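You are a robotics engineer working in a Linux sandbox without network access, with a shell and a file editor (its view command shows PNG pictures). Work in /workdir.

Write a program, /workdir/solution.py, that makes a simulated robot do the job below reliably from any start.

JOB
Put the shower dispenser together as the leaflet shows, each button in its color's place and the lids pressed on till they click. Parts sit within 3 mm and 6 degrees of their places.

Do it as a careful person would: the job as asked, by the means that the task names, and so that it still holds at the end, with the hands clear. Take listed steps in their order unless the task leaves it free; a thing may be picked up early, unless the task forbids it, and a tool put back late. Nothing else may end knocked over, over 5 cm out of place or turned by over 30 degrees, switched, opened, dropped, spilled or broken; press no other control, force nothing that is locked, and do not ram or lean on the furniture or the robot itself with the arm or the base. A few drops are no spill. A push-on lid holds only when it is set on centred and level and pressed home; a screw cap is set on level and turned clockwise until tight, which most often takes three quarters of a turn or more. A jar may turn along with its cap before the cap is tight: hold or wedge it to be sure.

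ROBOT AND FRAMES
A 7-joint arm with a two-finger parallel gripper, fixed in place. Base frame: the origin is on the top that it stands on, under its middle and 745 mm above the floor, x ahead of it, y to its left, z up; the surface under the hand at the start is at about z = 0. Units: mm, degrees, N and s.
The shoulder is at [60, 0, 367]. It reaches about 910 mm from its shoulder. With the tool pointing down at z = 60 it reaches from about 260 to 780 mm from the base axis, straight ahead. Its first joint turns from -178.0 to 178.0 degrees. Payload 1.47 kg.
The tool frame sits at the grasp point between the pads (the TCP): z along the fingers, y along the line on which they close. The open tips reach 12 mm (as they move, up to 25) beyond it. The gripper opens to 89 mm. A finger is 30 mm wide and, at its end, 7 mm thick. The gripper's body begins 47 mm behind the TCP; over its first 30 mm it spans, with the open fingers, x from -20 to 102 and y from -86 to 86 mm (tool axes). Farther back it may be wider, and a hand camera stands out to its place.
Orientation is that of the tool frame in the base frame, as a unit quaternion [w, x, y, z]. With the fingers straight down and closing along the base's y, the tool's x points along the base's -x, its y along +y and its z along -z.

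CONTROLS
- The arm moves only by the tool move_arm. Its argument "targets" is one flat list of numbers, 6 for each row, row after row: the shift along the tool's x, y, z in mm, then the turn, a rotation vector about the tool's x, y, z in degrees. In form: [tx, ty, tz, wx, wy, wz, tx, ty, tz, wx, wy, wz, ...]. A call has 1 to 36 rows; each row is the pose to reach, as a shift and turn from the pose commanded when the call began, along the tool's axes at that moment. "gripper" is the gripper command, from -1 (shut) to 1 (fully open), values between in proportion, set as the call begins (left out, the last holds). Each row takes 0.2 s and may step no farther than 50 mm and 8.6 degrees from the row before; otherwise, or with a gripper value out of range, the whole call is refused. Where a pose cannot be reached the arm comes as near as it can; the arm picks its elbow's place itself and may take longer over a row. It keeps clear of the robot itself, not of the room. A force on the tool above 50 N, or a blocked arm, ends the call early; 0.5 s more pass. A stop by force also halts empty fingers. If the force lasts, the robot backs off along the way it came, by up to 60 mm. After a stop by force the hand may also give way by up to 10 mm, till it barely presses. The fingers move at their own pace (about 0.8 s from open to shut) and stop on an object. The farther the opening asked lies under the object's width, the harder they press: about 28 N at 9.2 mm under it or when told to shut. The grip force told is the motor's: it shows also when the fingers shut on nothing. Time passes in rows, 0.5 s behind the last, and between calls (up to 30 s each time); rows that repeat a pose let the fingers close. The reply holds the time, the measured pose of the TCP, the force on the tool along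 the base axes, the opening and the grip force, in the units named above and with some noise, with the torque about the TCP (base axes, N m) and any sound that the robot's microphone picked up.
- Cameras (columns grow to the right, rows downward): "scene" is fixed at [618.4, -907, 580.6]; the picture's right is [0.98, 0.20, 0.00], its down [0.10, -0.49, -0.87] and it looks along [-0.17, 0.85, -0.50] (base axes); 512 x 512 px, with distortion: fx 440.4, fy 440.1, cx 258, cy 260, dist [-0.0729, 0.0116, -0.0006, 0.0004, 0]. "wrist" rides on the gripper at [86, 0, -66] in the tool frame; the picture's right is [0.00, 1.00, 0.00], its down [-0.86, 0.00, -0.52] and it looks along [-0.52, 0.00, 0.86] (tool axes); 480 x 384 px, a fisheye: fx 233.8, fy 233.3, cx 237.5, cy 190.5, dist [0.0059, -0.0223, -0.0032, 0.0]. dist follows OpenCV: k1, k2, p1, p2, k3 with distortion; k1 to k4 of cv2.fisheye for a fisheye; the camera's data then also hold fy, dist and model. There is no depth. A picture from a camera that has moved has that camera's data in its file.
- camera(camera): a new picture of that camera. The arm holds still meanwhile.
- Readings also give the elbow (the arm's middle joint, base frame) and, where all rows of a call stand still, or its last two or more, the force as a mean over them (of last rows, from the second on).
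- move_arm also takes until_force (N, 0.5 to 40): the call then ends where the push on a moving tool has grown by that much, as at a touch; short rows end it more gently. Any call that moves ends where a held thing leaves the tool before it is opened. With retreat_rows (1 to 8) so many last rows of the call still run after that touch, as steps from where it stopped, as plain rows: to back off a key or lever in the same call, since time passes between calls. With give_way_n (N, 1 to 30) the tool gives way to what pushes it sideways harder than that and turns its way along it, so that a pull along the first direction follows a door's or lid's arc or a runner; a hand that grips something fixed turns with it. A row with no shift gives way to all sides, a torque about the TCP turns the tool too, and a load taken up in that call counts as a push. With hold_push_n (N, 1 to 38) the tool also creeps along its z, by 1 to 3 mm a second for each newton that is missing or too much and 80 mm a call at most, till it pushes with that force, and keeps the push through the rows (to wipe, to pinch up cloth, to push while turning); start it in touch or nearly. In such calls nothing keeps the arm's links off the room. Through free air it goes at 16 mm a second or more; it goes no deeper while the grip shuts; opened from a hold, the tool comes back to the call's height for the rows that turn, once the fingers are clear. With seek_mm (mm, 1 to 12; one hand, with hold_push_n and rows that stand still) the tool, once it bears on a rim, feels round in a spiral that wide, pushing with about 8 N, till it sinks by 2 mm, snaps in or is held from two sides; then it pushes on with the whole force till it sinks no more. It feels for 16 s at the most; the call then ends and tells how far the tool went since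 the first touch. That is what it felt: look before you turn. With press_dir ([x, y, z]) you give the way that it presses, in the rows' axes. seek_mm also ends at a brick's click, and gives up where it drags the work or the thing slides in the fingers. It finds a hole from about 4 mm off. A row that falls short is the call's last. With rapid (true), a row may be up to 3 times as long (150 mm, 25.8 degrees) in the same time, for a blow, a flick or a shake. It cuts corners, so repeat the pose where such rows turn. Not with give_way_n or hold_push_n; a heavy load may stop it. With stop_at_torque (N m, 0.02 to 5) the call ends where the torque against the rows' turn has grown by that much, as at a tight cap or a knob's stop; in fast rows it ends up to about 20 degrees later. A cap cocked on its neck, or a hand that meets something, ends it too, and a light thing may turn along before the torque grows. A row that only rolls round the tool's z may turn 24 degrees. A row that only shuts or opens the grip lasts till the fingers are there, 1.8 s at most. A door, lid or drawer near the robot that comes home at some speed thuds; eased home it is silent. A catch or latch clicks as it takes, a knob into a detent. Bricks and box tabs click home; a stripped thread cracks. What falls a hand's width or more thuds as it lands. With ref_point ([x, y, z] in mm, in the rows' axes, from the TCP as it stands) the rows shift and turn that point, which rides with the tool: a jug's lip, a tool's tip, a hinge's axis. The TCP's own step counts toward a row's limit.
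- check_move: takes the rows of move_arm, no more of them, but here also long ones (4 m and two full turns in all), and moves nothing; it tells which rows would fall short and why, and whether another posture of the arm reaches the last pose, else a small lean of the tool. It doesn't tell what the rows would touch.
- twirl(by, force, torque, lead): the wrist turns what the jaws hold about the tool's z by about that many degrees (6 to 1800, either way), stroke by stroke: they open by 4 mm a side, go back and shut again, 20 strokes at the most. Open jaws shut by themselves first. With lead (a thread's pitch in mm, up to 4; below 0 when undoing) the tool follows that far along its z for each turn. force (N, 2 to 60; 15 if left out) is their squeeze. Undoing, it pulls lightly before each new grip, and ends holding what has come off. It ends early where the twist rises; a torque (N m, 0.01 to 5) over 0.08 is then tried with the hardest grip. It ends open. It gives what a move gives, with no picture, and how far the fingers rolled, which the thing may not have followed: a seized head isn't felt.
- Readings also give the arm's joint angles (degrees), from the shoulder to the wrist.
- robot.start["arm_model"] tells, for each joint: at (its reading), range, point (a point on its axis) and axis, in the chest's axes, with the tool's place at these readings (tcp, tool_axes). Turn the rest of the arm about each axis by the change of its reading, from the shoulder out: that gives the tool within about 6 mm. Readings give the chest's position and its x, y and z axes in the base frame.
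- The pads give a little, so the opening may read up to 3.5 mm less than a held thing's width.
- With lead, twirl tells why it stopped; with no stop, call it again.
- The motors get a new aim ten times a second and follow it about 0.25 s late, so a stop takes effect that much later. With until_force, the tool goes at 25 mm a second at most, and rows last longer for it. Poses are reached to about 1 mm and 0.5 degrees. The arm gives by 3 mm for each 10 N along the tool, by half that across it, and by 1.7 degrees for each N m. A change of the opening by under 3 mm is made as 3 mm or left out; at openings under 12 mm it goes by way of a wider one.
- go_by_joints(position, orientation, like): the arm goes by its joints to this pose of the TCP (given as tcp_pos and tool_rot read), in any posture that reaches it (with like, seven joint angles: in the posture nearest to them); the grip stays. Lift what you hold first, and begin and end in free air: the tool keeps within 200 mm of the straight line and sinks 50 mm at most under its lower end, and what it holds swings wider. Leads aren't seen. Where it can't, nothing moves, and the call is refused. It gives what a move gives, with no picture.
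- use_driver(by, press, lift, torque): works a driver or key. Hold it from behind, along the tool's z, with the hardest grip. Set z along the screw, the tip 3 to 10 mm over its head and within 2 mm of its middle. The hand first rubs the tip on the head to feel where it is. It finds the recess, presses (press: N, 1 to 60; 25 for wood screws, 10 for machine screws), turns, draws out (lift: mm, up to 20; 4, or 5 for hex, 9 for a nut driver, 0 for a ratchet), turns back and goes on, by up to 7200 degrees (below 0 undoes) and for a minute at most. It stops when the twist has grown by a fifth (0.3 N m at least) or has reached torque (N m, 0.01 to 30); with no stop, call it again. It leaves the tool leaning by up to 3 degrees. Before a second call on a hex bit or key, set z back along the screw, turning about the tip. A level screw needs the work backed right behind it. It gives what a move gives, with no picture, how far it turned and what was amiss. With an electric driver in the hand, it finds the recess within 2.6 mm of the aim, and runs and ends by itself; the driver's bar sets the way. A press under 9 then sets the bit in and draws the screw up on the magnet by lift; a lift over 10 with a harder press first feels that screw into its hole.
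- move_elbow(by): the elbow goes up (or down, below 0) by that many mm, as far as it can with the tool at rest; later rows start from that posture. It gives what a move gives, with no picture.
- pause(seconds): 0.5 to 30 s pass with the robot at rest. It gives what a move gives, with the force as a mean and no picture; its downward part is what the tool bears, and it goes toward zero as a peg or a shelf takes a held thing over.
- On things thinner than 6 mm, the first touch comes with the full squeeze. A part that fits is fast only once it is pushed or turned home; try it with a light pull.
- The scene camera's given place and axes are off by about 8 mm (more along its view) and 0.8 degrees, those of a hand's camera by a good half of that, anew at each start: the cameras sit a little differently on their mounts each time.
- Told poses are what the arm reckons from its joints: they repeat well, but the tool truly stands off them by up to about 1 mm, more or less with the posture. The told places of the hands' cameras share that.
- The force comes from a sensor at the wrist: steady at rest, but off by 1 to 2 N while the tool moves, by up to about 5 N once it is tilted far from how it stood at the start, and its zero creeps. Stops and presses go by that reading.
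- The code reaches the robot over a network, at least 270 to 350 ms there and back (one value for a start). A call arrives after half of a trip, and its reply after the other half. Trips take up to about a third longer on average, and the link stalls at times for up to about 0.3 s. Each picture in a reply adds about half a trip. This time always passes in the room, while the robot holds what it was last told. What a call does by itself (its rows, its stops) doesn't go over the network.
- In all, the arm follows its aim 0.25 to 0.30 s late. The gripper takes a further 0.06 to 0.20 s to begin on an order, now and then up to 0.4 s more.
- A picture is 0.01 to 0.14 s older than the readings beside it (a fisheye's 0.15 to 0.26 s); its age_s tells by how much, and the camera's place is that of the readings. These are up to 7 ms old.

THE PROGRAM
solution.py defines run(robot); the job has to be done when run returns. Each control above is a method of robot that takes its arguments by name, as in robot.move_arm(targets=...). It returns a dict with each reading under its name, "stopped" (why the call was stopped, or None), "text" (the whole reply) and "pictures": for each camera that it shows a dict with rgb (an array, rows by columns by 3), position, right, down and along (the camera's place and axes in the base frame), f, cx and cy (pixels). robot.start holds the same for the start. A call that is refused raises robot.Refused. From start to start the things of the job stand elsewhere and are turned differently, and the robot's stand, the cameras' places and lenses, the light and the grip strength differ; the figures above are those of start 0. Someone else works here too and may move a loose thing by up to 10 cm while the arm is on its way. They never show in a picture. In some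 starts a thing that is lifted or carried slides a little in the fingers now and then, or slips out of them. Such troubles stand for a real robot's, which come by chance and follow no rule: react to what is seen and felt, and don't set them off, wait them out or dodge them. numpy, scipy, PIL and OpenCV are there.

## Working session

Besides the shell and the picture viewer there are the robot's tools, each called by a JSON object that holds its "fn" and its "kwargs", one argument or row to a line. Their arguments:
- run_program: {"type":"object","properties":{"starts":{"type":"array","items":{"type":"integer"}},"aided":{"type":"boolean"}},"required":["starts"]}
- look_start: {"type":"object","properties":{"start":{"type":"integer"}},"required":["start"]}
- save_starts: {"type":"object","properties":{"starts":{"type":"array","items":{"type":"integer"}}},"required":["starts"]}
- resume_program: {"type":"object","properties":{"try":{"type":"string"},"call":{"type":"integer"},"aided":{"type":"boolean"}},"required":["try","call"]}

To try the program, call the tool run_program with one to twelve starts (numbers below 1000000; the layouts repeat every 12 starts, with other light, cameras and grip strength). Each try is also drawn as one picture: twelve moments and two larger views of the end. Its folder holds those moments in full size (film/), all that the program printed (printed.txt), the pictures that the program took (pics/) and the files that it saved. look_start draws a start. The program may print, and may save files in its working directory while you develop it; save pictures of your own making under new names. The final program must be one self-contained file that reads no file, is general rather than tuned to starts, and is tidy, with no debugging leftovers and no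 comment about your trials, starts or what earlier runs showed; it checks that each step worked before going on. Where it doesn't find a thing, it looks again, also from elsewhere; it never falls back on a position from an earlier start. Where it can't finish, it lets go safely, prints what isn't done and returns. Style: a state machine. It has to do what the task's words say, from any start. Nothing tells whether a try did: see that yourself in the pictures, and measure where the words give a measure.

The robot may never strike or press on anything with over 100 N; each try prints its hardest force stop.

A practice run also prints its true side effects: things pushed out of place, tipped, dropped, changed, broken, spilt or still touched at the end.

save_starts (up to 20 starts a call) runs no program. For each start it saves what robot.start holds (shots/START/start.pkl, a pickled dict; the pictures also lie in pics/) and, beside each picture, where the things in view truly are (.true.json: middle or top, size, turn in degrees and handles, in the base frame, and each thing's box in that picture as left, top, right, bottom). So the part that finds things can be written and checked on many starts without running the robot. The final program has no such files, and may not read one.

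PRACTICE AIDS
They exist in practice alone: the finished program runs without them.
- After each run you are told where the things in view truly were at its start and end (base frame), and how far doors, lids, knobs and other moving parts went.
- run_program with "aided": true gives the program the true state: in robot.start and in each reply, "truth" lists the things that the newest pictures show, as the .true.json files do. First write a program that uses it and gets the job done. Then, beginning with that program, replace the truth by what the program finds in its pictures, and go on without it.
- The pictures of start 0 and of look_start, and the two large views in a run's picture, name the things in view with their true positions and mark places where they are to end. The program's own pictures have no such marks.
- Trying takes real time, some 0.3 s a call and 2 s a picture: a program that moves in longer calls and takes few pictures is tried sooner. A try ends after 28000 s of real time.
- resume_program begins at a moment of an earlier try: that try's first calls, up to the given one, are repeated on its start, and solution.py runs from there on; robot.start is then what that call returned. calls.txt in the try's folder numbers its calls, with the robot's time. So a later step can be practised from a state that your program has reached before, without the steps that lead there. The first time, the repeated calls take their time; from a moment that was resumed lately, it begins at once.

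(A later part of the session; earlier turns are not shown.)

```bash
cd /workdir && cat src/a_geom.py src/b_shapes.py src/e_arm.py
```

```text
import functools
import itertools
import re

import cv2
import numpy as np
from scipy.spatial import cKDTree
from scipy.spatial.transform import Rotation

# ---------------------------------------------------------------- geometry

X, Y, Z = np.eye(3)


def rot(axis, degrees):
    """Rotation matrices about a coordinate axis (0, 1 or 2)."""
    angle = np.radians(np.asarray(degrees, float))
    i, j = (axis + 1) % 3, (axis + 2) % 3
    R = np.zeros(angle.shape + (3, 3))
    R[..., axis, axis] = 1
    R[..., i, i] = R[..., j, j] = np.cos(angle)
    R[..., j, i] = np.sin(angle)
    R[..., i, j] = -np.sin(angle)
    return R


def turn(vector):
    return Rotation.from_rotvec(vector, degrees=True).as_matrix()


def turn_vector(R):
    return Rotation.from_matrix(R).as_rotvec(degrees=True)


def wrap(degrees):
    return (np.asarray(degrees) + 180.0) % 360.0 - 180.0


def norm(v):
    return np.linalg.norm(v, axis=-1)


def unit(v):
    return v / (norm(v)[..., None] + 1e-12)


class Pose:
    """A rigid placement: a position in mm and a rotation matrix."""

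    def __init__(self, p=(0, 0, 0), R=np.eye(3)):
        self.p = np.array(p, float)
        self.R = np.array(R, float)

    @staticmethod
    def flat(x, y, yaw, z=0.0):
        return Pose((x, y, z), rot(2, yaw))

    def __matmul__(self, other):
        return Pose(self.p + self.R @ other.p, self.R @ other.R)

    def inv(self):
        return Pose(-self.R.T @ self.p, self.R.T)

    def to_world(self, points):
        return np.asarray(points, float) @ self.R.T + self.p

    def to_local(self, points):
        return (np.asarray(points, float) - self.p) @ self.R

    def shifted(self, shift):
        return Pose(self.p + shift, self.R)

    def nudged(self, twist):
        """The pose after a shift and a turn along its own axes."""
        return self @ Pose(twist[:3], turn(twist[3:]))

    def twist_to(self, other):
        step = self.inv() @ other
        return np.concatenate([step.p, turn_vector(step.R)])

    def gap(self, other):
        """Distance in mm and angle in degrees to another pose."""
        twist = self.twist_to(other)
        return norm(twist[:3]), norm(twist[3:])

    @property
    def yaw(self):
        return np.degrees(np.arctan2(self.R[1, 0], self.R[0, 0]))


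def box_distance(points, boxes):
    """Signed distance of points to the nearest of some boxes (rows of x0, x1, y0, y1, z0, z1)."""
    lo, hi = boxes[:, 0:6:2], boxes[:, 1:6:2]
    out = np.abs(points[..., None, :] - (lo + hi) / 2) - (hi - lo) / 2
    return (norm(np.maximum(out, 0)) + np.minimum(out.max(-1), 0)).min(-1)


def sight_blocked(points, eye, boxes, grow):
    """Whether the lines from points to an eye cross any of the boxes, grown by some mm."""
    way = (eye - points)[:, None, :]
    way = np.where(np.abs(way) < 1e-9, 1e-9, way)
    a = (boxes[:, 0:6:2] - grow - points[:, None, :]) / way
    b = (boxes[:, 1:6:2] + grow - points[:, None, :]) / way
    enter, leave = np.minimum(a, b).max(-1), np.maximum(a, b).min(-1)
    return ((enter < leave) & (leave > 0) & (enter < 1)).any(-1)


def box_corners(box):
    return np.array(list(itertools.product(box[0:2], box[2:4], box[4:6])), float)


def grid(*axes):
    return np.stack(np.meshgrid(*axes, indexing="ij"), -1).reshape(-1, len(axes))


# ---------------------------------------------------------------- the kit and the robot's mount


class Shape:
    """A thing made of boxes: rows of x0, x1, y0, y1, z0, z1, edge radius and tone.

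    `bulk` bounds it for collisions. Boxes listed in `plain` give no edges; those in `keys` tell
    which way a square body is turned. `grips` are the pairs of faces that the fingers can take,
    as a closing axis and the box between them; the tips reach `depth` under its top. `rests` are
    the turns after which it lies still. `signs` tell its faces apart: a face's normal, a line of
    points on it, a step to either side, and whether the line stands out from its sides."""

    def __init__(self, name, boxes, bulk, step=3.0, plain=(), keys=(), lowest=0.0, grips=(), depth=0.0, rests=(),
                 signs=(), symmetry=1):
        self.name = name
        self.boxes = np.array(boxes, float)
        self.bulk = np.array(bulk, float)
        self.grips = [(axis, np.array(box, float)) for axis, box in grips]
        self.rests = [turn(vector) for vector in [(0, 0, 0), *rests]]
        self.depth, self.signs, self.symmetry = depth, signs, symmetry
        self.corners = np.concatenate([box_corners(box) for box in self.boxes])
        self.middle = (self.corners.min(0) + self.corners.max(0)) / 2
        self.radius = norm(self.corners - self.middle).max()
        self._sample_edges(step, plain, lowest)
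        self.on_key = np.isin(self.edge // 12, keys)

    def _sample_edges(self, step, plain, lowest):
        samples = []
        for index, box in enumerate(self.boxes):
            if index in plain:
                continue
            same_tone = self.boxes[(self.boxes[:, 7] == box[7]) & (np.arange(len(self.boxes)) != index)]
            for axis, side1, side2 in itertools.product(range(3), (0, 1), (0, 1)):
                i, j = (axis + 1) % 3, (axis + 2) % 3
                low, high = box[2 * axis] + box[6] + 1, box[2 * axis + 1] - box[6] - 1
                count = int((high - low) // step) + 1
                n1, n2 = np.eye(3)[i] * (2 * side1 - 1), np.eye(3)[j] * (2 * side2 - 1)
                edge = (index * 3 + axis) * 4 + side1 * 2 + side2
                for along in (low + high) / 2 + (np.arange(count) - (count - 1) / 2) * step:
                    point = np.zeros(3)
                    point[[axis, i, j]] = along, box[2 * i + side1], box[2 * j + side2]
                    probes = point + 0.7 * np.array([n1 - n2, n2 - n1, n1 + n2])
                    if point[2] >= lowest and (not len(same_tone) or (box_distance(probes, same_tone) > 0).all()):
                        samples.append((point, np.eye(3)[axis], n1, n2, box[6], edge))
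        self.point, self.tangent, self.n1, self.n2, self.rounding, self.edge = map(np.array, zip(*samples))

    def outline(self, eye):
        """Edge points as seen from an eye, and whether each shows as a line and is a contour."""
        to_eye = eye - self.point
        a, b = (to_eye * self.n1).sum(1), (to_eye * self.n2).sum(1)
        contour = a * b < 0
        normal = unit(np.where(contour[:, None], self.n1 * np.abs(b)[:, None] + self.n2 * np.abs(a)[:, None],
                               self.n1 + self.n2))
        crease = (a > 0) & (b > 0) & (self.rounding < 2)
        return self.point + self.rounding[:, None] * (normal - self.n1 - self.n2), contour | crease, contour

    def resting(self, rest, spot, yaw):
        """The pose in which it lies on a level surface in one of its rests, its middle over a spot of that surface."""
        R = rot(2, yaw) @ self.rests[rest]
        return Pose(spot - [*(R @ self.middle)[:2], (self.corners @ R[2]).min()], R)


WHITE, GREY, DARK, CLEAR, TINT = range(5)
BAYS = (-78.0, 0.0, 78.0)
SEAT_Y, SEAT_Z, PLATE_Z = 12.2, 50.0, 12.5
SIDES = [(90, 0, 0), (-90, 0, 0), (0, 90, 0), (0, -90, 0)]
OVER = [(180, 0, 0)]

STAND = Shape(
    "stand",
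    [[-118.5, 118.5, -64, 64, 0, 12.5, 1.5, GREY], [-114.5, 114.5, -11.9, 51.6, 12.5, 49.5, 0.6, WHITE],
     [-114.5, 114.5, 50.6, 62.6, 12.5, 122, 1.9, WHITE]]
    + [[x - 8.5, x + 8.5, 40.1, 43.6, 86, 119, 0, WHITE] for x in BAYS]
    + [[x - 22.7, x + 22.7, -11, 34.6, 50, 56, 0, DARK] for x in BAYS],
    bulk=[[-120, 120, -65, 65, 0, 12], [-114, 114, -12, 51, 0, 50], [-114, 114, 50, 63, 0, 122]]
    + [[x - 8.5, x + 8.5, 39.5, 51, 86, 120] for x in BAYS]
    + [[x - 22.7, x + 22.7, -11, 34.6, 50, 56] for x in BAYS],
    step=4.0, plain=(6, 7, 8), lowest=11.5)
PUMP = Shape(
    "pump",
    [[-20, 20, -20, 20, 0, 34, 0, GREY], [-12, 12, -38, -19, 9, 29.3, 2, GREY],
     [-8, 8, -48, -44.5, 9, 28.5, 0, DARK], [-3, 3, -45, -37, 9, 28, 0, DARK], [-5, 5, -5, 5, 33, 42, 0, WHITE]],
    bulk=[[-20, 20, -20, 20, 0, 34], [-12, 12, -38, -20, 1, 29], [-8, 8, -48, -38, 9, 29], [-6, 6, -6, 6, 34, 42]],
    step=2.0, plain=(3, 4), keys=(1, 2), depth=22,
    rests=SIDES[1:] + [(163, 0, 0), (-152, 0, 0), (0, 152, 0), (0, -152, 0)],
    grips=[(0, [-20, 20, -20, 20, 0, 34]), (1, [-8, 8, -48, 20, 9, 28])],
    signs=[(Z, grid([-3, 3], [-3, 3], [41]), 13 * aside, True) for aside in (X, Y)])
CHAMBER = Shape(
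    "chamber",
    [[-26, 26, -26, 26, 0, 9.3, 0, WHITE], [-26, 26, -26, 26, 9.3, 90, 0, CLEAR],
     [-13.4, -4, 25, 35.4, 0, 35, 0, WHITE], [4, 13.4, 25, 35.4, 0, 35, 0, WHITE]],
    bulk=[[-26, 26, -26, 26, 0, 90], [-13.4, 13.4, 26, 35.4, 0, 35]],
    keys=(2, 3), depth=28, rests=SIDES[:1] + SIDES[2:] + OVER + [(-99.7, 0, 0)],
    grips=[(0, [-26, 26, -26, 26, 0, 90]), (1, [-26, 26, -26, 26, 38, 90])])
LID = Shape(
    "lid",
    [[-26.5, 26.5, -26.5, 26.5, 6.4, 21.4, 3.5, WHITE], [-21.8, 21.8, -21.8, 21.8, 0, 6.6, 0, GREY]],
    bulk=[[-26.5, 26.5, -26.5, 26.5, 6.8, 21], [-22.7, 22.7, -22.7, 22.7, 0, 7]],
    step=2.5, depth=10, rests=SIDES[:1] + OVER, symmetry=4,
    grips=[(0, [-26.5, 26.5, -24, 24, 9, 19]), (1, [-24, 24, -26.5, 26.5, 9, 19])],
    signs=[(side * Z, line + [0, 0, 12 + 9 * side], 24.5 * aside, side < 0) for side in (1, -1)
           for line, aside in ((grid([0], [-12, 0, 12], [0]), X), (grid([-12, 0, 12], [0], [0]), Y))])
BUTTON = Shape(
    "button",
    [[-22, 22, -8, -1.8, 0, 30, 1, TINT], [-22, -3.4, -2, 8, 0, 30, 0, TINT], [3.4, 22, -2, 8, 0, 30, 0, TINT],
     [-4, 4, -2, 8, 22.4, 30, 0, TINT]],
    bulk=[[-22, 22, -8, 8, 0, 30]],
    step=2.0, depth=21, rests=SIDES + OVER,
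    grips=[(axis, [-22, 22, -8, 8, 0, 30]) for axis in range(3)],
    signs=[(side * Y, grid([0], [8 * side], z), 9 * X, side > 0 and z[0] < 22)
           for side in (1, -1) for z in ([2, 4.5, 7], [11, 15, 19], [25.5, 27.5])]
    + [(side * Z, grid([0], [1, 3.5, 6], [15 + 15 * side]), 14 * X, side < 0) for side in (1, -1)])

LEAFLET = Shape("leaflet", [[-210, 210, 0, 2, 0, 301, 0, WHITE]], bulk=[[-216, 216, -6, 30, -3, 308]], step=8.0)
LEAFLET_ON_EASEL = Pose((0, 1, 4), rot(0, -30))
PLAN_BARS = (81.0, 126.0, 170.0)
EASEL = np.array([[-212, 212, 0, 200, 0, 10], [-212, 212, 80, 200, 0, 130], [-212, 212, 130, 200, 0, 265]], float)

GROUND = np.array([[-3000, 3000, -3000, 3000, -100, 0]], float)
# The robot's plate, pedestal, pole with its flange and head, and foot, in the base frame.
MOUNT = np.array([[-137, 138, -131, 216, 70, 100], [-95, 95, -95, 95, 0, 70], [-128, -78, 147, 197, 100, 800],
                  [-146, -60, 129, 215, 100, 110], [-205, 0, 70, 275, 755, 915], [-35, 123, -63, 63, 100, 170],
                  [0, 120, -60, 60, 170, 400]], float)


# ---------------------------------------------------------------- the arm


EVERYWHERE = np.zeros(3), np.inf


def around(point):
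    return point * [1, 1, 0], 220.0


class Setback(Exception):
    """A step did not work out; `focus` is the centre and radius of what needs a new look, if anything."""

    def __init__(self, reason, focus=None):
        super().__init__(reason)
        self.focus = focus


class Arm:
    """Moves the robot in the base frame and keeps its latest readings.

    `load` is the held shape with its pose in the tool frame, or None. `clicked` is set when a snap is heard."""

    WIDE = 88.9

    def __init__(self, robot):
        self.robot = robot
        self.mount = np.zeros(7)
        self.load = None
        self.grip_width = 0.0
        self.clicked = False
        self.take_readings(robot.start)

    def take_readings(self, reply):
        w, x, y, z = reply["tool_rot"]
        self.pose = Pose(reply["tcp_pos"], Rotation.from_quat([x, y, z, w]).as_matrix())
        self.joints = np.array(reply["joint angles"], float)
        self.opening = float(reply["width"])
        self.force = np.array(reply["ft_force"], float)
        self.clicked |= bool(re.search("heard:.*(snap|click)", reply["text"]))
        if self.load and self.opening < self.grip_width - 5:
            name, self.load = self.load[0].name, None
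            raise Setback(f"the {name} slipped out of the fingers", around(self.pose.p))
        return reply["stopped"]

    def rows(self, target, step):
        twist = self.pose.twist_to(target)
        count = int(np.clip(np.ceil(norm(twist[:3]) / step), 1, 30))
        count = int(max(count, np.ceil(norm(twist[:3]) / 48), np.ceil(norm(twist[3:]) / 8)))
        return [twist * (k + 1) / count for k in range(count)]

    def move(self, target, step=25.0, settle=1, opening=None, **options):
        """A straight move; returns why it was stopped, or None."""
        rows = self.rows(target, step)
        if opening is not None:
            options["gripper"] = float(np.clip(2 * opening / self.WIDE - 1, -1, 1))
        return self.take_readings(self.robot.move_arm(targets=np.ravel(rows + rows[-1:] * settle).tolist(), **options))

    def can_run(self, rows):
        return "would fall short: row" not in self.robot.check_move(targets=np.ravel(rows).tolist())["text"]

    def reach(self, target, **options):
        """A straight move that has to arrive."""
        stopped = self.move(target, **options)
        distance, angle = self.pose.gap(target)
        if distance > 5 or angle > 3:
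            raise Setback(f"the arm fell {distance:.0f} mm short ({stopped})", around(self.pose.p))

    def shift(self, shift):
        """A short step without any turn, after which the force is read at rest."""
        return self.take_readings(self.robot.move_arm(targets=[*(shift @ self.pose.R).tolist(), 0, 0, 0] * 3))

    def set_opening(self, opening):
        self.move(self.pose, settle=4, opening=opening)

    def follow(self, path):
        """Goes along a joint path in legs short enough to stay near their straight lines.

        Returns the posture at which that failed, or None."""
        for start, end in zip(path, path[1:]):
            for q in np.linspace(start, end, self.legs(start, end) + 1)[1:]:
                before, tool = self.pose, tool_at(q)
                x, y, z, w = Rotation.from_matrix(tool.R).as_quat().tolist()
                try:
                    reply = self.robot.go_by_joints(position=tool.p.tolist(), orientation=[w, x, y, z], like=q.tolist())
                    if self.take_readings(reply) and self.pose.gap(tool)[0] > 5:
                        self.give_up_way(before, reply["stopped"])
                except self.robot.Refused:
                    if not self.trace(q):
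                        return q
                if posture_gap(self.joints[None], q)[0] > (40 if np.allclose(q, path[-1]) else 15):
                    return q
        return None

    def give_up_way(self, before, reason):
        """Backs off a little towards where the hand came from."""
        back = before.p - self.pose.p
        self.move(self.pose.shifted(unit(back) * min(norm(back), 40)), step=10)
        raise Setback(f"the arm was stopped on its way ({reason})", around(self.pose.p))

    def trace(self, q):
        """Takes the tool along the curve that it would follow if the joints went straight to a posture near by."""
        if np.abs(q - self.joints)[:6].max() > 100:
            return False
        count = int(max(joint_travel(self.joints, q) / 20, np.abs(q - self.joints).sum() / 6)) + 1
        tools = [tool_at(between) for between in np.linspace(self.joints, q, count + 1)[1:]]
        for first in range(0, count, 20):
            before, rows = self.pose, [self.pose.twist_to(tool) for tool in tools[first:first + 20]]
            if not self.can_run(rows):
                return False
            if stopped := self.take_readings(self.robot.move_arm(targets=np.ravel(rows).tolist())):
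                self.give_up_way(before, stopped)
        return True

    @staticmethod
    def legs(start, end):
        for count in range(1, 8):
            tcp = link_frames(np.linspace(start, end, 2 * count + 1))[-1][0]
            bulge = tcp[1::2] - (tcp[:-1:2] + tcp[2::2]) / 2
            if norm(bulge).max() < 90 and bulge[:, 2].min() > -25:
                break
        return count

    def look(self):
        view = View(self.robot.camera(camera="wrist")["pictures"]["wrist"], self.opening, self.mount)
        self.pose = view.tool
        return view
```

```bash
cd /workdir && cat src/i_grasp.py src/j_scene.py; cat dev/dbg.py
```

```text
# ---------------------------------------------------------------- grasps

# Heights that clear the loose parts wherever they may have been moved to: all of them, and the lids.
CARRY_HEIGHT, LOW_CARRY_HEIGHT = 112.0, 45.0
# Leans of the fingers in degrees, each with how far the tips reach past the middle of the gripped faces.
LEANS = [(lean, 8) for lean in range(-60, 61, 15)] + [(-30, -3), (30, -3), (-45, -3), (45, -3), (-60, 2), (60, 2)]


class Grasp:
    """A way to hold a shape: the tool's pose in the shape's frame and the width between the pads."""

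    def __init__(self, shape, tool, width):
        self.shape, self.tool, self.width = shape, tool, width
        self.load = shape, tool.inv()

    @property
    def seats(self):
        """Whether the part can go into its seat in this grasp."""
        return self.tool.R[2, 2] < -0.8 and (abs(self.tool.R[0, 1]) > 0.9 or self.shape in (CHAMBER, LID))


def grasps(shape, pose):
    """Grasps on a shape as it lies, from above and leaning about the line on which the fingers close."""
    floor = pose.to_world(shape.corners)[:, 2].min()
    for axis, box in shape.grips:
        if abs(pose.R[2, axis]) > 0.2:
            continue
        corners = pose.to_world(box_corners(box))
        width, top = box[2 * axis + 1] - box[2 * axis], corners[:, 2].max()
        for sign, (lean, beyond) in itertools.product((1, -1), LEANS):
            closing = sign * pose.R[:, axis]
            down = unit(closing * closing[2] - Z)
            R = np.stack([np.cross(closing, down), closing, down], 1) @ rot(1, lean)
            tips = corners.mean(0)
            tips[2] = max(top - shape.depth, floor + 4 + 15.7 * abs(R[2, 0]))
            tips += R[:, 2] * [beyond, beyond, 0]
            tool = Pose(tips - R[:, 2] * finger_reach(width), R)
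            yield Grasp(shape, pose.inv() @ tool, width)


class Access:
    """A straight way in to a tool pose, from a hover pose that the arm can travel to.

    `exit` is the step out for each mm of height, and the height of the hover pose."""

    def __init__(self, tool, hover, opening, goals, cost):
        self.tool, self.hover, self.opening, self.goals, self.cost = tool, hover, opening, goals, cost
        self.exit = (hover.p - tool.p) / (hover.p - tool.p)[2], hover.p[2]


def lowest_point(tool, opening, load):
    boxes = [(tool, box) for box in [*finger_boxes(opening), *FITTINGS]]
    if load:
        boxes += [(tool @ load[1], box) for box in load[0].bulk]
    return min(frame.to_world(box_corners(box))[:, 2].min() for frame, box in boxes)


def access(pose, grasp, obstacles, travel, seat=None):
    """The best way to bring the hand to a grasp on a part at some pose and away again, or None.

    The hover pose is clear of the `travel` obstacles. Into a seat, the way is straight down."""
    tool = pose @ grasp.tool
    rise = (seat.hover if seat else CARRY_HEIGHT + 8) - lowest_point(tool, grasp.width, grasp.load)
    for gap in (16.0, 10.0, 6.0):
        opening = min(grasp.width + gap, Arm.WIDE)
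        room = min(obstacles.tool_clearance([tool], width) for width in (opening, grasp.width))
        if room > 0:
            break
    else:
        return None
    inner = obstacles.reach(tool)
    if not inner:
        return None
    best = None
    for way in [Z, tool.R[:, 2] / tool.R[2, 2]] if tool.R[2, 2] > -0.99 and not seat else [Z]:
        line = [tool.shifted(way * height) for height in np.linspace(0, rise, 12)]
        if obstacles.tool_clearance(line, opening) < 0:
            continue
        if not seat and obstacles.tool_clearance(line[1:], grasp.width, grasp.load) < -2:
            continue
        if travel.tool_clearance(line[-1:], opening, grasp.load) < 2:
            continue
        goals = [(outer[0][0], (cost + outer[0][1]) / 2) for q, cost in inner for outer in [travel.reach(line[-1], q)] if outer]
        if goals:
            goals.sort(key=lambda goal: goal[1])
            cost = goals[0][1] + (16 - gap) / 5 + max(6 - room, 0) / 3 + (np.arccos(np.clip(-tool.R[2, 2], -1, 1)) / 0.45) ** 2
            if best is None or cost < best.cost:
                best = Access(tool, line[-1], opening, goals, cost)
    return best


def quarter_turns(R):
    """How many quarter turns a part is from standing upright."""
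    return 1 - round(R[2, 2])


class Planner:
    """Chooses grasps, and resting places for changing a grasp, in a scene."""

    REGRASP_COST = 7.0

    def __init__(self, scene, part, margin):
        self.scene, self.part, self.shape = scene, part, part.shape
        self.near = scene.obstacles(part, margin=margin)
        self.travel = scene.obstacles(part, CARRY_HEIGHT, margin)
        chambers = sum(seat.shape is CHAMBER and not seat.filled for seat in scene.seats) - (part.shape is CHAMBER)
        self.carrying = self.travel if chambers else scene.obstacles(part, LOW_CARRY_HEIGHT, margin)
        self.places = {}

    def access(self, pose, grasp, seat=None):
        """A way in, dearer for each time that one like it has led nowhere."""
        way = access(pose, grasp, self.near, self.travel, seat)
        if way:
            way.cost += 8.0 * sum(max(way.tool.gap(tool)) < 12 for tool in self.scene.failed)
        return way

    def picks(self, pose):
        """The grasps within reach on the part at some pose, with their ways in, the easiest first."""
        seat = self.part.seat if pose is self.part.pose else None
        found = [(grasp, self.access(pose, grasp, seat)) for grasp in grasps(self.shape, pose)]
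        return sorted([pair for pair in found if pair[1]], key=lambda pair: pair[1].cost)

    def seating(self, grasp, seat):
        """The best way into a seat with a grasp, as the seated pose and its access, or None."""
        found = []
        for quarter in range(self.shape.symmetry if grasp.seats else 0):
            pose = self.scene.stand @ seat.local @ Pose.flat(0, 0, 90 * quarter)
            way = self.access(pose, grasp, seat)
            if way:
                way.cost += 1.0 + way.tool.R[:, 0] @ self.scene.stand.R[:, 1]
                found.append((pose, way))
        return min(found, key=lambda pair: pair[1].cost, default=None)

    def direct(self, pose, seats, picks=None):
        """Ways to take the part from a pose straight to a seat: cost, grasp, way in and seat."""
        found = []
        for grasp, way in self.picks(pose) if picks is None else picks:
            options = [(self.seating(grasp, seat), seat) for seat in seats]
            found += [(way.cost + option[1].cost, grasp, way, seat) for option, seat in options if option]
            if len(found) >= 4 * len(seats):
                break
        return sorted(found, key=lambda plan: plan[0])

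    def clearings(self):
        """A few well separated spots with room around them, in easy reach."""
        table = self.scene.table
        spots = grid(np.arange(-400, 700, 20), np.arange(-640, 641, 20), [25.0])
        reach, bearing = norm(spots[:, :2] - SHOULDER[:2]), np.arctan2(spots[:, 1], spots[:, 0] - SHOULDER[0])
        spots = spots[(reach > 270) & (reach < 590) & (np.abs(bearing) < 1.85) & (table.inset(spots) > 110)]
        room = np.min([box_distance(pose.to_local(spots), boxes) - (50 if boxes[:, 5].max() > 100 else 0)
                       for pose, boxes in self.scene.fixtures() + self.scene.others(self.part)], 0)
        merit = np.where(room > 50, np.minimum(room, 130) - 0.04 * norm(spots - self.scene.stand.p), -np.inf)
        found = []
        while len(found) < 3 and merit.max(initial=-np.inf) > -np.inf:
            found.append(spots[merit.argmax()] * [1, 1, 0])
            merit[norm(spots - found[-1]) < 120] = -np.inf
        return found

    def onward(self, pose, seats):
        """What it costs to get the part from a pose into a seat, by turns towards upright if it lies."""
        turns = quarter_turns(pose.R)
        if not turns:
            return min((plan[0] for plan in self.direct(pose, seats)), default=np.inf)
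        return min((way.cost + staged[0] for grasp in grasps(self.shape, pose)
                    if (staged := self.staging(grasp, seats, turns)) and (way := self.access(pose, grasp))), default=np.inf)

    def resting_place(self, grasp, rest, seats):
        """The best place to bring the part to one of its rests from a grasp: cost, pose and access; or None."""
        for spot in self.clearings:
            poses = [self.shape.resting(rest, spot, yaw) for yaw in range(0, 360, 45)]
            ways = sorted([(pose, way) for pose in poses if (way := self.access(pose, grasp))], key=lambda pair: pair[1].cost)
            places = ((way.cost + self.REGRASP_COST + (self.onward(pose, seats) if seats else 0), pose, way) for pose, way in ways)
            found = list(itertools.islice((place for place in places if place[0] < np.inf), 4 if rest else 1))
            if found:
                return min(found, key=lambda place: place[0])
        return None

    def staging(self, grasp, seats, turns=3):
        """The most upright resting place from a grasp, under so many quarter turns, that leads on to the seats."""
        for rest, R in sorted(enumerate(self.shape.rests), key=lambda pair: quarter_turns(pair[1])):
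            _, closing, fingers = (R @ grasp.tool.R)[2]
            if quarter_turns(R) < turns and abs(closing) < 0.1 and fingers < -0.45:
                key = rest, len(seats), *np.round(grasp.tool.p / 2), *np.round(grasp.tool.R * 10).ravel()
                if key not in self.places:
                    self.places[key] = self.resting_place(grasp, rest, seats)
                if self.places[key]:
                    return self.places[key]
        return None

    def plans(self, seats):
        """Ways to begin with the part, the best first: cost, grasp, way in, and a seat or None for a regrasp."""
        picks = self.picks(self.part.pose)
        found = self.direct(self.part.pose, seats, picks)
        for some, turns in ((picks, quarter_turns(self.part.pose.R)), (picks[:3], 3)):
            if not found or found[0][3] and found[0][0] > self.REGRASP_COST + 3:
                found += [(way.cost + staged[0], grasp, way, None) for grasp, way in some
                          if (staged := self.staging(grasp, seats, turns))]
        return sorted(found, key=lambda plan: plan[0])


# ---------------------------------------------------------------- what is where

ON_STAND = np.array([1.5, 1.5, 2.0, 1.0, 1.0, 2.0])
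ASTRAY = np.array([4.0, 4.0, 4.0, 6.0, 6.0, 8.0])


class Seat:
    """A part's place on the stand. The part first meets its guides `entry` mm above it.

    It is brought there at the height `hover`, aimed `lead` mm in front of it, pushed home with
    `press` N at most, and lowered no farther than to `stop` mm above it."""

    def __init__(self, shape, bay, y, z, entry, hover, lead, press, stop):
        self.shape, self.bay = shape, bay
        self.entry, self.hover, self.lead, self.press, self.stop = entry, hover, lead, press, stop
        self.local = Pose((BAYS[bay], y, z))
        self.hue = None
        self.filled = self.clicked = False

    def tipped(self, angle):
        """The part's pose on the stand when the pump of its bay tips forward."""
        hinge = Pose((BAYS[self.bay], SEAT_Y - 20, SEAT_Z))
        return hinge @ Pose(R=rot(0, angle)) @ hinge.inv() @ self.local

    def strays(self):
        """Poses on the stand in which the part may have come to rest beside its place."""
        if self.shape is BUTTON:
            return [self.tipped(angle) for angle in (15, 26, 37, 48)] + [self.local.shifted(self.entry * Z)]
        yaws = (0, 22, 45, -22) if self.shape is LID else (0, 15, -15)
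        poses = [self.local @ Pose.flat(x, y, yaw, min(self.entry, 8)) for x, y, yaw in grid([0, -8, 8], [0, -8, 8], yaws)]
        if self.shape is PUMP:
            nose_down = Pose((0, 21, PLATE_Z + 54.5), rot(0, 90))
            poses += [Pose.flat(BAYS[self.bay] + x, -38 - abs(yaw) / 4, yaw) @ nose_down
                      for x, yaw in grid([0, -6, 6], range(-36, 37, 12))]
        return poses + [self.local.shifted(self.entry * Z)]

    def takes(self, part, seats):
        if part.shape is not self.shape or part.hue is None:
            return part.shape is self.shape
        return self is max((seat for seat in seats if seat.hue is not None), key=lambda seat: seat.hue @ part.hue)

    def __str__(self):
        return f"{('left', 'middle', 'right')[self.bay]} {self.shape.name}"


class Scene:
    """The table, the stand with its seats in the leaflet's order, the leaflet and the loose parts.

    `failed` lists tool poses that have led nowhere, and `handled` the shapes that have been picked up."""

    def __init__(self):
        self.table = TableMap()
        self.views = []
        self.stand = self.leaflet = None
        self.loose = []
        self.failed = []
        self.handled = set()
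        self.seats = [Seat(shape, bay, *place) for shape, *place in (
            (PUMP, SEAT_Y, SEAT_Z, 6.0, 140.0, 0.2, 6.0, -5.0),
            (BUTTON, SEAT_Y - 47.1, SEAT_Z + 6.6, 22.7, 135.0, 1.4, 1.5, 0.4),
            (CHAMBER, SEAT_Y, SEAT_Z + 34, 36.0, 185.0, 0.0, 8.0, -5.0),
            (LID, SEAT_Y, SEAT_Z + 117.2, 6.8, 215.0, 0.0, 26.0, -5.0)) for bay in range(3)]

    @property
    def easel(self):
        return self.leaflet @ LEAFLET_ON_EASEL.inv()

    def built(self):
        return [(self.stand @ seat.local, seat.shape.bulk) for seat in self.seats if seat.filled]

    def fixtures(self):
        solids = [(BASE, MOUNT)]
        if self.leaflet:
            solids += [(self.leaflet, LEAFLET.bulk), (self.easel, EASEL)]
        return solids + ([(self.stand, STAND.bulk), *self.built()] if self.stand else [])

    def others(self, part=None):
        return [(other.pose, other.shape.bulk) for other in self.loose if other is not part]

    def around_part(self, part=None):
        """What hides a loose part, or shows beside it."""
        return self.screens() if part and part.level else self.fixtures() + self.others(part) + [self.table.surround()]

    def obstacles(self, without=None, floor=1.0, margin=1.5):
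        """Everything but one loose part; until the leaflet and the stand are found, all under their height."""
        solids = [(BASE, GROUND, floor if self.leaflet and self.stand else 290.0)]
        solids += [(pose, boxes, margin) for pose, boxes in self.fixtures() + self.others(without)]
        return Obstacles(solids + [(self.table.frame, self.table.walls(), 0.0)])

    def seats_for(self, part):
        return [seat for seat in self.seats if not seat.filled and seat.takes(part, self.seats)]

    def unmoved(self, shape, pose, least):
        """Whether the stand or the leaflet has been found, and no picture tells against its pose."""
        if not pose:
            return False
        solids = [(BASE, MOUNT)] + (self.built() if self.stand else [])
        views = [view for view in self.views if view.sees(pose.to_world(shape.corners), solids).mean() > 0.6]
< truncated lines 302-317 >
...       share = agreement(seat.shape, pose, views, self.screens(seat))[0]
        if seat.shape is LID:
            top = pose.to_world(grid(np.linspace(-19, 19, 9), np.linspace(-19, 19, 9), [21]))
            unevenness = [view.sample(view.chroma, top[seen])[:, 2].std() for view in views
                          if (seen := view.sees(top, self.screens(seat))).mean() > 0.5]
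            share -= 1.5 * np.clip(np.mean(unevenness or [0]) - 0.1, 0, 0.2)
        return share

    def seated(self, seat, views):
        """How well pictures show a part sitting in a seat."""
        target = self.stand @ seat.local
        pose = fit(seat.shape, target, views, self.screens(seat), spread=ON_STAND, frame=target)
        distance, angle = target.gap(oriented(seat.shape, pose, views, self.screens(seat), 7.0))
        return self.shows(seat, pose, views) * (distance < 4 and angle < 5)

    def occupant(self, seat, views):
        """How well pictures show the part of a seat there, and that part if it lies beside its place."""
        best = (self.seated(seat, views), None)
        least = max(best[0] + 0.1, 0.47)
        for pose in [self.stand @ local for local in seat.strays() if best[0] < 0.5]:
            pose = fit(seat.shape, pose, views, self.screens(seat), spread=ASTRAY, frame=pose, reaches=(6, 4, 3, 2, 1.5))
            pose = oriented(seat.shape, pose, views, self.screens(seat), 7.0)
            share = self.shows(seat, pose, views)
            if share > max(least, best[0]) and max((self.stand @ seat.local).gap(pose)) > 4:
                best = share, Part(seat.shape, pose, SEAT_Z, seat)
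        return best

    def review(self, views):
        """Brings up to date which seats are filled and what lies astray on the stand, from the top down."""
        self.loose = [part for part in self.loose if not part.level]
        for shape in reversed(KIT):
            covers = [seat for seat in self.seats if seat.filled and seat.shape is CHAMBER]
            covers += [part.seat for part in self.loose if part.seat]
            free = []
            for seat in (seat for seat in self.seats if seat.shape is shape):
                if shape is PUMP and any(cover.bay == seat.bay for cover in covers):
                    seat.filled = True
                elif seat.filled:
                    self.enter(seat, *self.occupant(seat, views), least=0.38)
                elif shape in self.handled:
                    free.append(seat)
            sought = sum(seat.shape is shape for seat in self.missing())
            found = [(seat, *self.occupant(seat, views)) for seat in free if sought]
            for trial in sorted(found, key=lambda trial: -trial[1])[:sought]:
                self.enter(*trial, least=0.47)
        if not any(part.level for part in self.loose) and any(seat.shape is BUTTON for seat in self.missing()):
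            self.search_plate(views)

    def enter(self, seat, share, stray, least):
        seat.filled = not stray and share > least
        seat.clicked &= seat.filled
        self.loose += [stray] if stray else []

    def search_plate(self, views):
        """Looks for a button that has fallen onto the plate in front of the pumps."""
        spots = self.stand.to_world(grid(np.arange(-116, 117, 4), np.arange(-62, -15, 4), [PLATE_Z]))
        seen = np.array([view.sees(spots + 8 * Z, self.screens()) for view in views])
        vivid = (seen * [view.sample(view.vivid, spots + 8 * Z) for view in views]).sum(0) / (seen.sum(0) + 1)
        part = vivid.max() > 0.4 and recognise(spots[vivid.argmax()], views, self.screens(), [BUTTON])
        if part and any(seat.takes(part, self.seats) for seat in self.missing()):
            self.loose.append(part)

    def step(self):
        """The shape that the leaflet's current step is about, or None when all is in place."""
        return next((seat.shape for seat in self.seats if not seat.filled), None)

    def missing(self):
        """The free seats for which no part is known to lie anywhere."""
        free = [seat for seat in self.seats if not seat.filled]
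        for part in self.loose:
            taken = next((seat for seat in free if seat.takes(part, self.seats)), None)
            free = [seat for seat in free if seat is not taken]
        return free

    def add(self, view):
        self.views.append(view)
        self.table.add(view, self.fixtures())

    def redraw(self, mount):
        self.table.forget()
        for view in self.views:
            view.set_mount(mount)
            self.table.add(view, self.fixtures())

    def footprint(self, pose, boxes, margin):
        near = np.flatnonzero(norm(self.table.points - pose.p) < 400)
        heights = np.array([[0, 0, 0], [0, 0, 15], [0, 0, 30]])
        covered = np.zeros(len(self.table.points), bool)
        covered[near] = box_distance(pose.to_local(self.table.points[near, None] + heights), boxes).min(1) < margin
        return covered

    def find_leaflet(self):
        self.leaflet, free = None, np.ones(len(self.table.points), bool)
        pose = self.table.match([-205, 205, 0, 130], [-235, 235, -30, 60], free) @ LEAFLET_ON_EASEL
        pose = fit(LEAFLET, pose, self.views, self.fixtures(), reaches=(10, 8, 6, 4, 3, 2))
        self.leaflet = pose if agreement(LEAFLET, pose, self.views, self.fixtures())[0] > 0.3 else None
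        return self.leaflet

    def find_stand(self, calibrate):
        """Finds the stand in the overviews, either way round."""
        self.stand, mount = None, self.views[0].mount
        free = ~self.footprint(self.easel, np.array([[-215, 215, 0, 300, 0, 10.0]]), 5)
        rough, best = self.table.match([-120, 120, -65, 65], [-140, 140, -85, 85], free), (0.35, None, mount)
        for yaw in (0, 180):
            pose = rough @ Pose.flat(0, 0, yaw)
            for _ in range(2):
                pose = fit(STAND, pose, self.views, self.fixtures(), FLAT, reaches=WIDE_REACHES, calibrate=calibrate)
            built = [(pose @ seat.local, seat.shape.bulk) for seat in self.seats if seat.filled]
            share = agreement(STAND, pose, self.views, self.fixtures() + built)[0]
            best = max(best, (share, pose, self.views[0].mount), key=lambda trial: trial[0])
            for view in self.views:
                view.set_mount(mount)
        _, self.stand, mount = best
        self.redraw(mount)
        return self.stand

    def read_leaflet(self, views):
        """Takes the buttons' colours, from left to right, from the leaflet's plan view."""
        bars = [self.leaflet.to_world(grid(x + np.linspace(-14, 14, 15), [0], np.linspace(34, 54, 11))) for x in PLAN_BARS]
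        solids = [solid for solid in self.fixtures() if solid[1] is not EASEL and solid[0] is not self.leaflet]
        views = [view for view in views if view.sees(np.vstack(bars), solids).all()
                 and unit(self.leaflet.to_local(view.eye))[1] < -0.3]
        for view in sorted(views, key=lambda view: norm(view.eye - bars[1][0])):
            hues = [hue([(view, bar)]) for bar in bars]
            if all(h is not None for h in hues) and all(a @ b < 0.8 for a, b in itertools.combinations(hues, 2)):
                for seat in self.seats:
                    seat.hue = hues[seat.bay] if seat.shape is BUTTON else None
                return True
        return False

    def find_parts(self, focus, radius):
        """Makes out the loose parts anew around a focus, and wherever else the top is covered by something unknown."""
        table = self.table
        cells = [norm(table.points - part.spot).argmin() for part in self.loose]
        self.loose = [part for part, cell in zip(self.loose, cells) if part.level or not table.looks[cell]
                      or table.covered[cell] > 0.5 and (norm(part.spot - focus) > radius or table.looks[cell] < 2)]
        unknown = (table.looks > 0) & (table.inset(table.points) > 12)
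        unknown &= ~self.footprint(self.stand, STAND.bulk[:1], 8) & ~self.footprint(self.easel, EASEL[:1], 8)
        for pose, boxes in self.others():
            unknown &= ~self.footprint(pose, boxes, 14)
        for _ in range(30):
            thickness = table.thickness(unknown & (table.covered > 0.5))
            if thickness.max() < 1.0:
                thickness = table.thickness(unknown & (table.suspect > 0.5) & (table.looks > 2))
            if thickness.max() < 1.0 or not self.missing():
                break
            spot = table.points[thickness.argmax()] * [1, 1, 0]
            solids = self.around_part()
            part = recognise(spot, clearest(self.views, spot, solids, 3), solids)
            unknown &= norm(table.points - spot) > 18
            before = self.missing()
            if part and self.obstacles(floor=-50).clearance(part.pose.p[None], part.pose.R[None], part.shape.bulk)[0] > -6:
                self.loose.append(part)
                unknown &= ~self.footprint(part.pose, part.shape.bulk, 14)
                if self.missing() == before:
                    self.loose.pop()


# ======== development only
import pickle as _pk, time as _time, traceback as _tb
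np.set_printoptions(precision=1, suppress=True, linewidth=170)
LOG = []; _f = open('log.txt', 'w')
def log(*a): print(*a, file=_f, flush=True)
CAP = [2400]; STATES = {}
class Capped(Exception): pass
class Spy:
    def __init__(self, robot): self.r = robot; self.start = robot.start; self.Refused = robot.Refused; self.t = 0; self.n = 0; self.truth = robot.start.get('truth')
    def __getattr__(self, name):
        fn = getattr(self.r, name)
        def call(**kw):
            self.n += 1
            if self.t > CAP[0]: raise Capped()
            try: r = fn(**kw)
            except self.Refused as e:
                self.n -= 1; log(f'   #{self.n} {name} REFUSED {e}', np.array(kw.get('like', []))); raise
            self.t = r.get('time_s', self.t); self.last = r
            if name == 'camera': self.truth = r.get('truth'); self.pic = r['pictures'][kw['camera']]
            elif name == 'check_move': log(f'   #{self.n} check', r['text'][:150]) if 'short' in r['text'] else None
            else:
                extra = {k: v for k, v in kw.items() if k not in ('targets', 'position', 'orientation', 'like')}
                snd = [l for l in r.get('text', '').split('\n') if any(w in l for w in ('heard',))]
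                log(f"   #{self.n} {self.t:.0f}s {name} {extra or ''} -> {np.array(r['tcp_pos'])} F{np.array(r['ft_force'])} w{r['width']}", (r['stopped'] or '')[:40], *snd, *(['q', np.round(r['joint angles']).astype(int).tolist()] if name == 'go_by_joints' else []))
            return r
        return call
def _wrap(cls, name, after=None):
    fn = getattr(cls, name)
    def w(self, *a, **k):
        if after is None: log(f'{name} t={self.robot.t:.0f}', self.part.shape.name if self.part else '', self.seat or '')
        r = fn(self, *a, **k)
        if after: after(self, a, r)
        return r
    setattr(cls, name, w)
for _n in 'survey calibrate find_parts choose pick carry set_down insert verify recover put_aside press inspect withdraw examine straighten level_pump ease_back'.split():
    if hasattr(Assembly, _n): _wrap(Assembly, _n)
def _P(p): return None if p is None else (p.p, p.R)
JOB = None
def _look(self, a, view):
    import sys
    f = sys._getframe(2); chain = []
    while f and len(chain) < 12: chain.append(f.f_code.co_name); f = f.f_back
    j = JOB; sc = j.scene
    LOG.append(dict(n=self.robot.n, pic=self.robot.pic, truth=self.robot.truth, opening=self.opening, mount=self.mount, where=[c for c in chain if c != 'w'][:2],
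        load=self.load and (self.load[0].name, _P(self.load[1])), part=j.part and (j.part.shape.name, _P(j.part.pose)), stand=_P(sc.stand), leaflet=_P(sc.leaflet),
        loose=[(p.shape.name, _P(p.pose)) for p in sc.loose], filled=[s.filled for s in sc.seats], seat=j.seat and sc.seats.index(j.seat)))
    log(f'   #{self.robot.n} look {len(LOG) - 1}', LOG[-1]['where'])
_wrap(Arm, 'look', _look)
_agreement = agreement
def agreement(shape, pose, views, solids=()):
    import sys
    r = _agreement(shape, pose, views, solids); who = sys._getframe(1).f_code.co_name
    if who not in ('recognise',) and not (who == 'shows' and sys._getframe(2).f_code.co_name == 'occupant') and not (who == 'trial' and sys._getframe(1).f_locals['slide']): log(f'     {who.replace("shows", "seated")} {shape.name} agree {r[0]:.2f}/{r[1]} at {pose.p} rot {turn_vector(rot(2, -pose.yaw) @ pose.R)[:2]} yaw {pose.yaw:.1f}')
    return r
_wrap(Assembly, 'check_load', lambda s, a, r: log('     held', 'SLID' * (r is s.grasp), s.arm.load[1].p, turn_vector(s.arm.load[1].R.T @ tool_axes(90).T)))
_wrap(Scene, 'find_parts', lambda s, a, r: log('     parts', [(p.shape.name, *p.spot[:2].round().astype(int).tolist(), round(p.pose.yaw), *([p.pose.R[2].round().tolist()] if p.pose.R[2, 2] < .9 else [])) for p in s.loose], 'missing', len(s.missing())))
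_wrap(Scene, 'review', lambda s, a, r: log('     review', ''.join('x' if t.filled else '.' for t in s.seats), [(str(p.seat), *(s.stand @ p.seat.local).twist_to(p.pose).round(1).tolist()) for p in s.loose if p.seat]))
_choose = Assembly.choose
def _ch(self):
    sc = self.scene; t = sc.table
    STATES[self.robot.n] = dict(mount=self.arm.mount, stand=_P(sc.stand), leaflet=_P(sc.leaflet), frame=_P(t.frame), half=t.half, wood=np.packbits(t.wood), open=np.packbits(t.open),
        seats=[(s.filled, s.clicked, s.hue) for s in sc.seats], loose=[(p.shape.name, _P(p.pose), p.hue, p.examined, p.seat and sc.seats.index(p.seat)) for p in sc.loose])
    log(f'   state {self.robot.n}')
    return _choose(self)
Assembly.choose = _ch
def restore(job, run, n):
    d = _pk.load(open(f'/workdir/runs/{run}/states.pkl', 'rb'))[n]; sc = job.scene; t = sc.table; job.robot.n = n
    job.arm.mount, sc.stand, sc.leaflet, t.frame, t.half = d['mount'], Pose(*d['stand']), Pose(*d['leaflet']), Pose(*d['frame']), d['half']
    t.wood, t.open = (np.unpackbits(d[k])[:len(t.points)].astype(bool) for k in ('wood', 'open'))
    for s, v in zip(sc.seats, d['seats']): s.filled, s.clicked, s.hue = v
    for name, p, h, e, k in d['loose']:
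        part = Part({s.name: s for s in KIT}[name], Pose(*p), 0.0 if k is None else SEAT_Z, None if k is None else sc.seats[k]); part.hue, part.examined = h, e; sc.loose.append(part)
    sc.handled = {s.shape for s in sc.seats if s.filled} | {sc.step()}
    job.focus = None; job.begin = job.choose
_init = Setback.__init__
def _si(self, reason, *a, **k): log('SETBACK', reason); _init(self, reason, *a, **k)
Setback.__init__ = _si
def run(robot):
    global JOB
    JOB = Assembly(Spy(robot))
    if 'tweak' in globals(): tweak(JOB)
    try: JOB.run()
    except Capped: print('CAPPED')
    except Exception: log(_tb.format_exc()); print(_tb.format_exc()[-900:])
    finally:
        _pk.dump(STATES, open('states.pkl', 'wb')); _pk.dump(LOG, open('log.pkl', 'wb')); log('mount', np.round(JOB.arm.mount, 2).tolist())
```

```bash
cd /workdir && grep -n "straighten\|state \|SETBACK\|review" runs/039_start55/log.txt | head -60; cat dev/tw_r1.py
```

```text
32:   state 23
39:   state 27
84:   state 57
91:   state 61
137:   state 92
145:   state 97
172:   state 118
180:   state 123
239:     review xxx......... []
240:   state 162
247:   state 166
304:SETBACK the middle button does not show in its place
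332:     review xxx......... [('middle button', -0.2, 3.4, -18.6, 41.9, -0.3, 0.6)]
335:   state 223
348:straighten t=407 button middle button
360:SETBACK the middle button does not show in its place
389:     review xxx......... [('middle button', -0.2, 2.7, -17.6, 38.5, 0.2, 0.7)]
392:   state 258
405:straighten t=464 button middle button
417:SETBACK the middle button does not show in its place
446:     review xxx......... [('middle button', 0.1, 2.8, -17.0, 36.2, 0.1, 0.2)]
449:   state 293
462:straighten t=524 button middle button
474:   state 311
482:   state 316
537:   state 355
544:   state 359
610:     review xxxxxx...... []
611:   state 401
618:   state 405
672:   state 444
679:   state 448
689:SETBACK the chamber is not where it was seen
702:   state 461
710:   state 466
764:   state 505
771:   state 509
843:     review xxxxxxxxx... []
844:   state 558
851:   state 562
876:   state 581
884:   state 586
939:   state 626
946:   state 630
1000:   state 669
1007:   state 673
1073:     review xxxxxxxxxxxx []
1074:   state 713
def tweak(job):
    s = job.robot.start
    restore(job, '037_start0', 406); job.begin = job.inspect; job.scene.handled |= {PUMP, BUTTON}
    CAP[0] = s['time_s'] + 420
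    rv = Scene.review
    def review(self, views):
        rv(self, views)
        for t in job.robot.truth or []:
            c = self.stand.to_local(np.array(t['centre'], float))
            if t['name'] not in ('leaflet', 'dispenser stand') and abs(c[0]) < 170 and abs(c[1]) < 115:
                ok = t['tilt'] < 3 and min(abs(c[0] - b) for b in BAYS) < 3 and min(abs(c[2] - z) for z in (71, 72, 129, 178)) < 2.5
                if not ok: log('     TRUTH', t['name'], c, 'yaw', round(wrap(t['yaw'] - self.stand.yaw)), 'tilt', t['tilt'])
        if all(t.filled for t in self.seats[:3]) and self.seats[5].filled: raise Capped()
        job.focus = job.focus or around(self.stand.p)
    Scene.review = review
    Assembly.overview = lambda self, a: None
```

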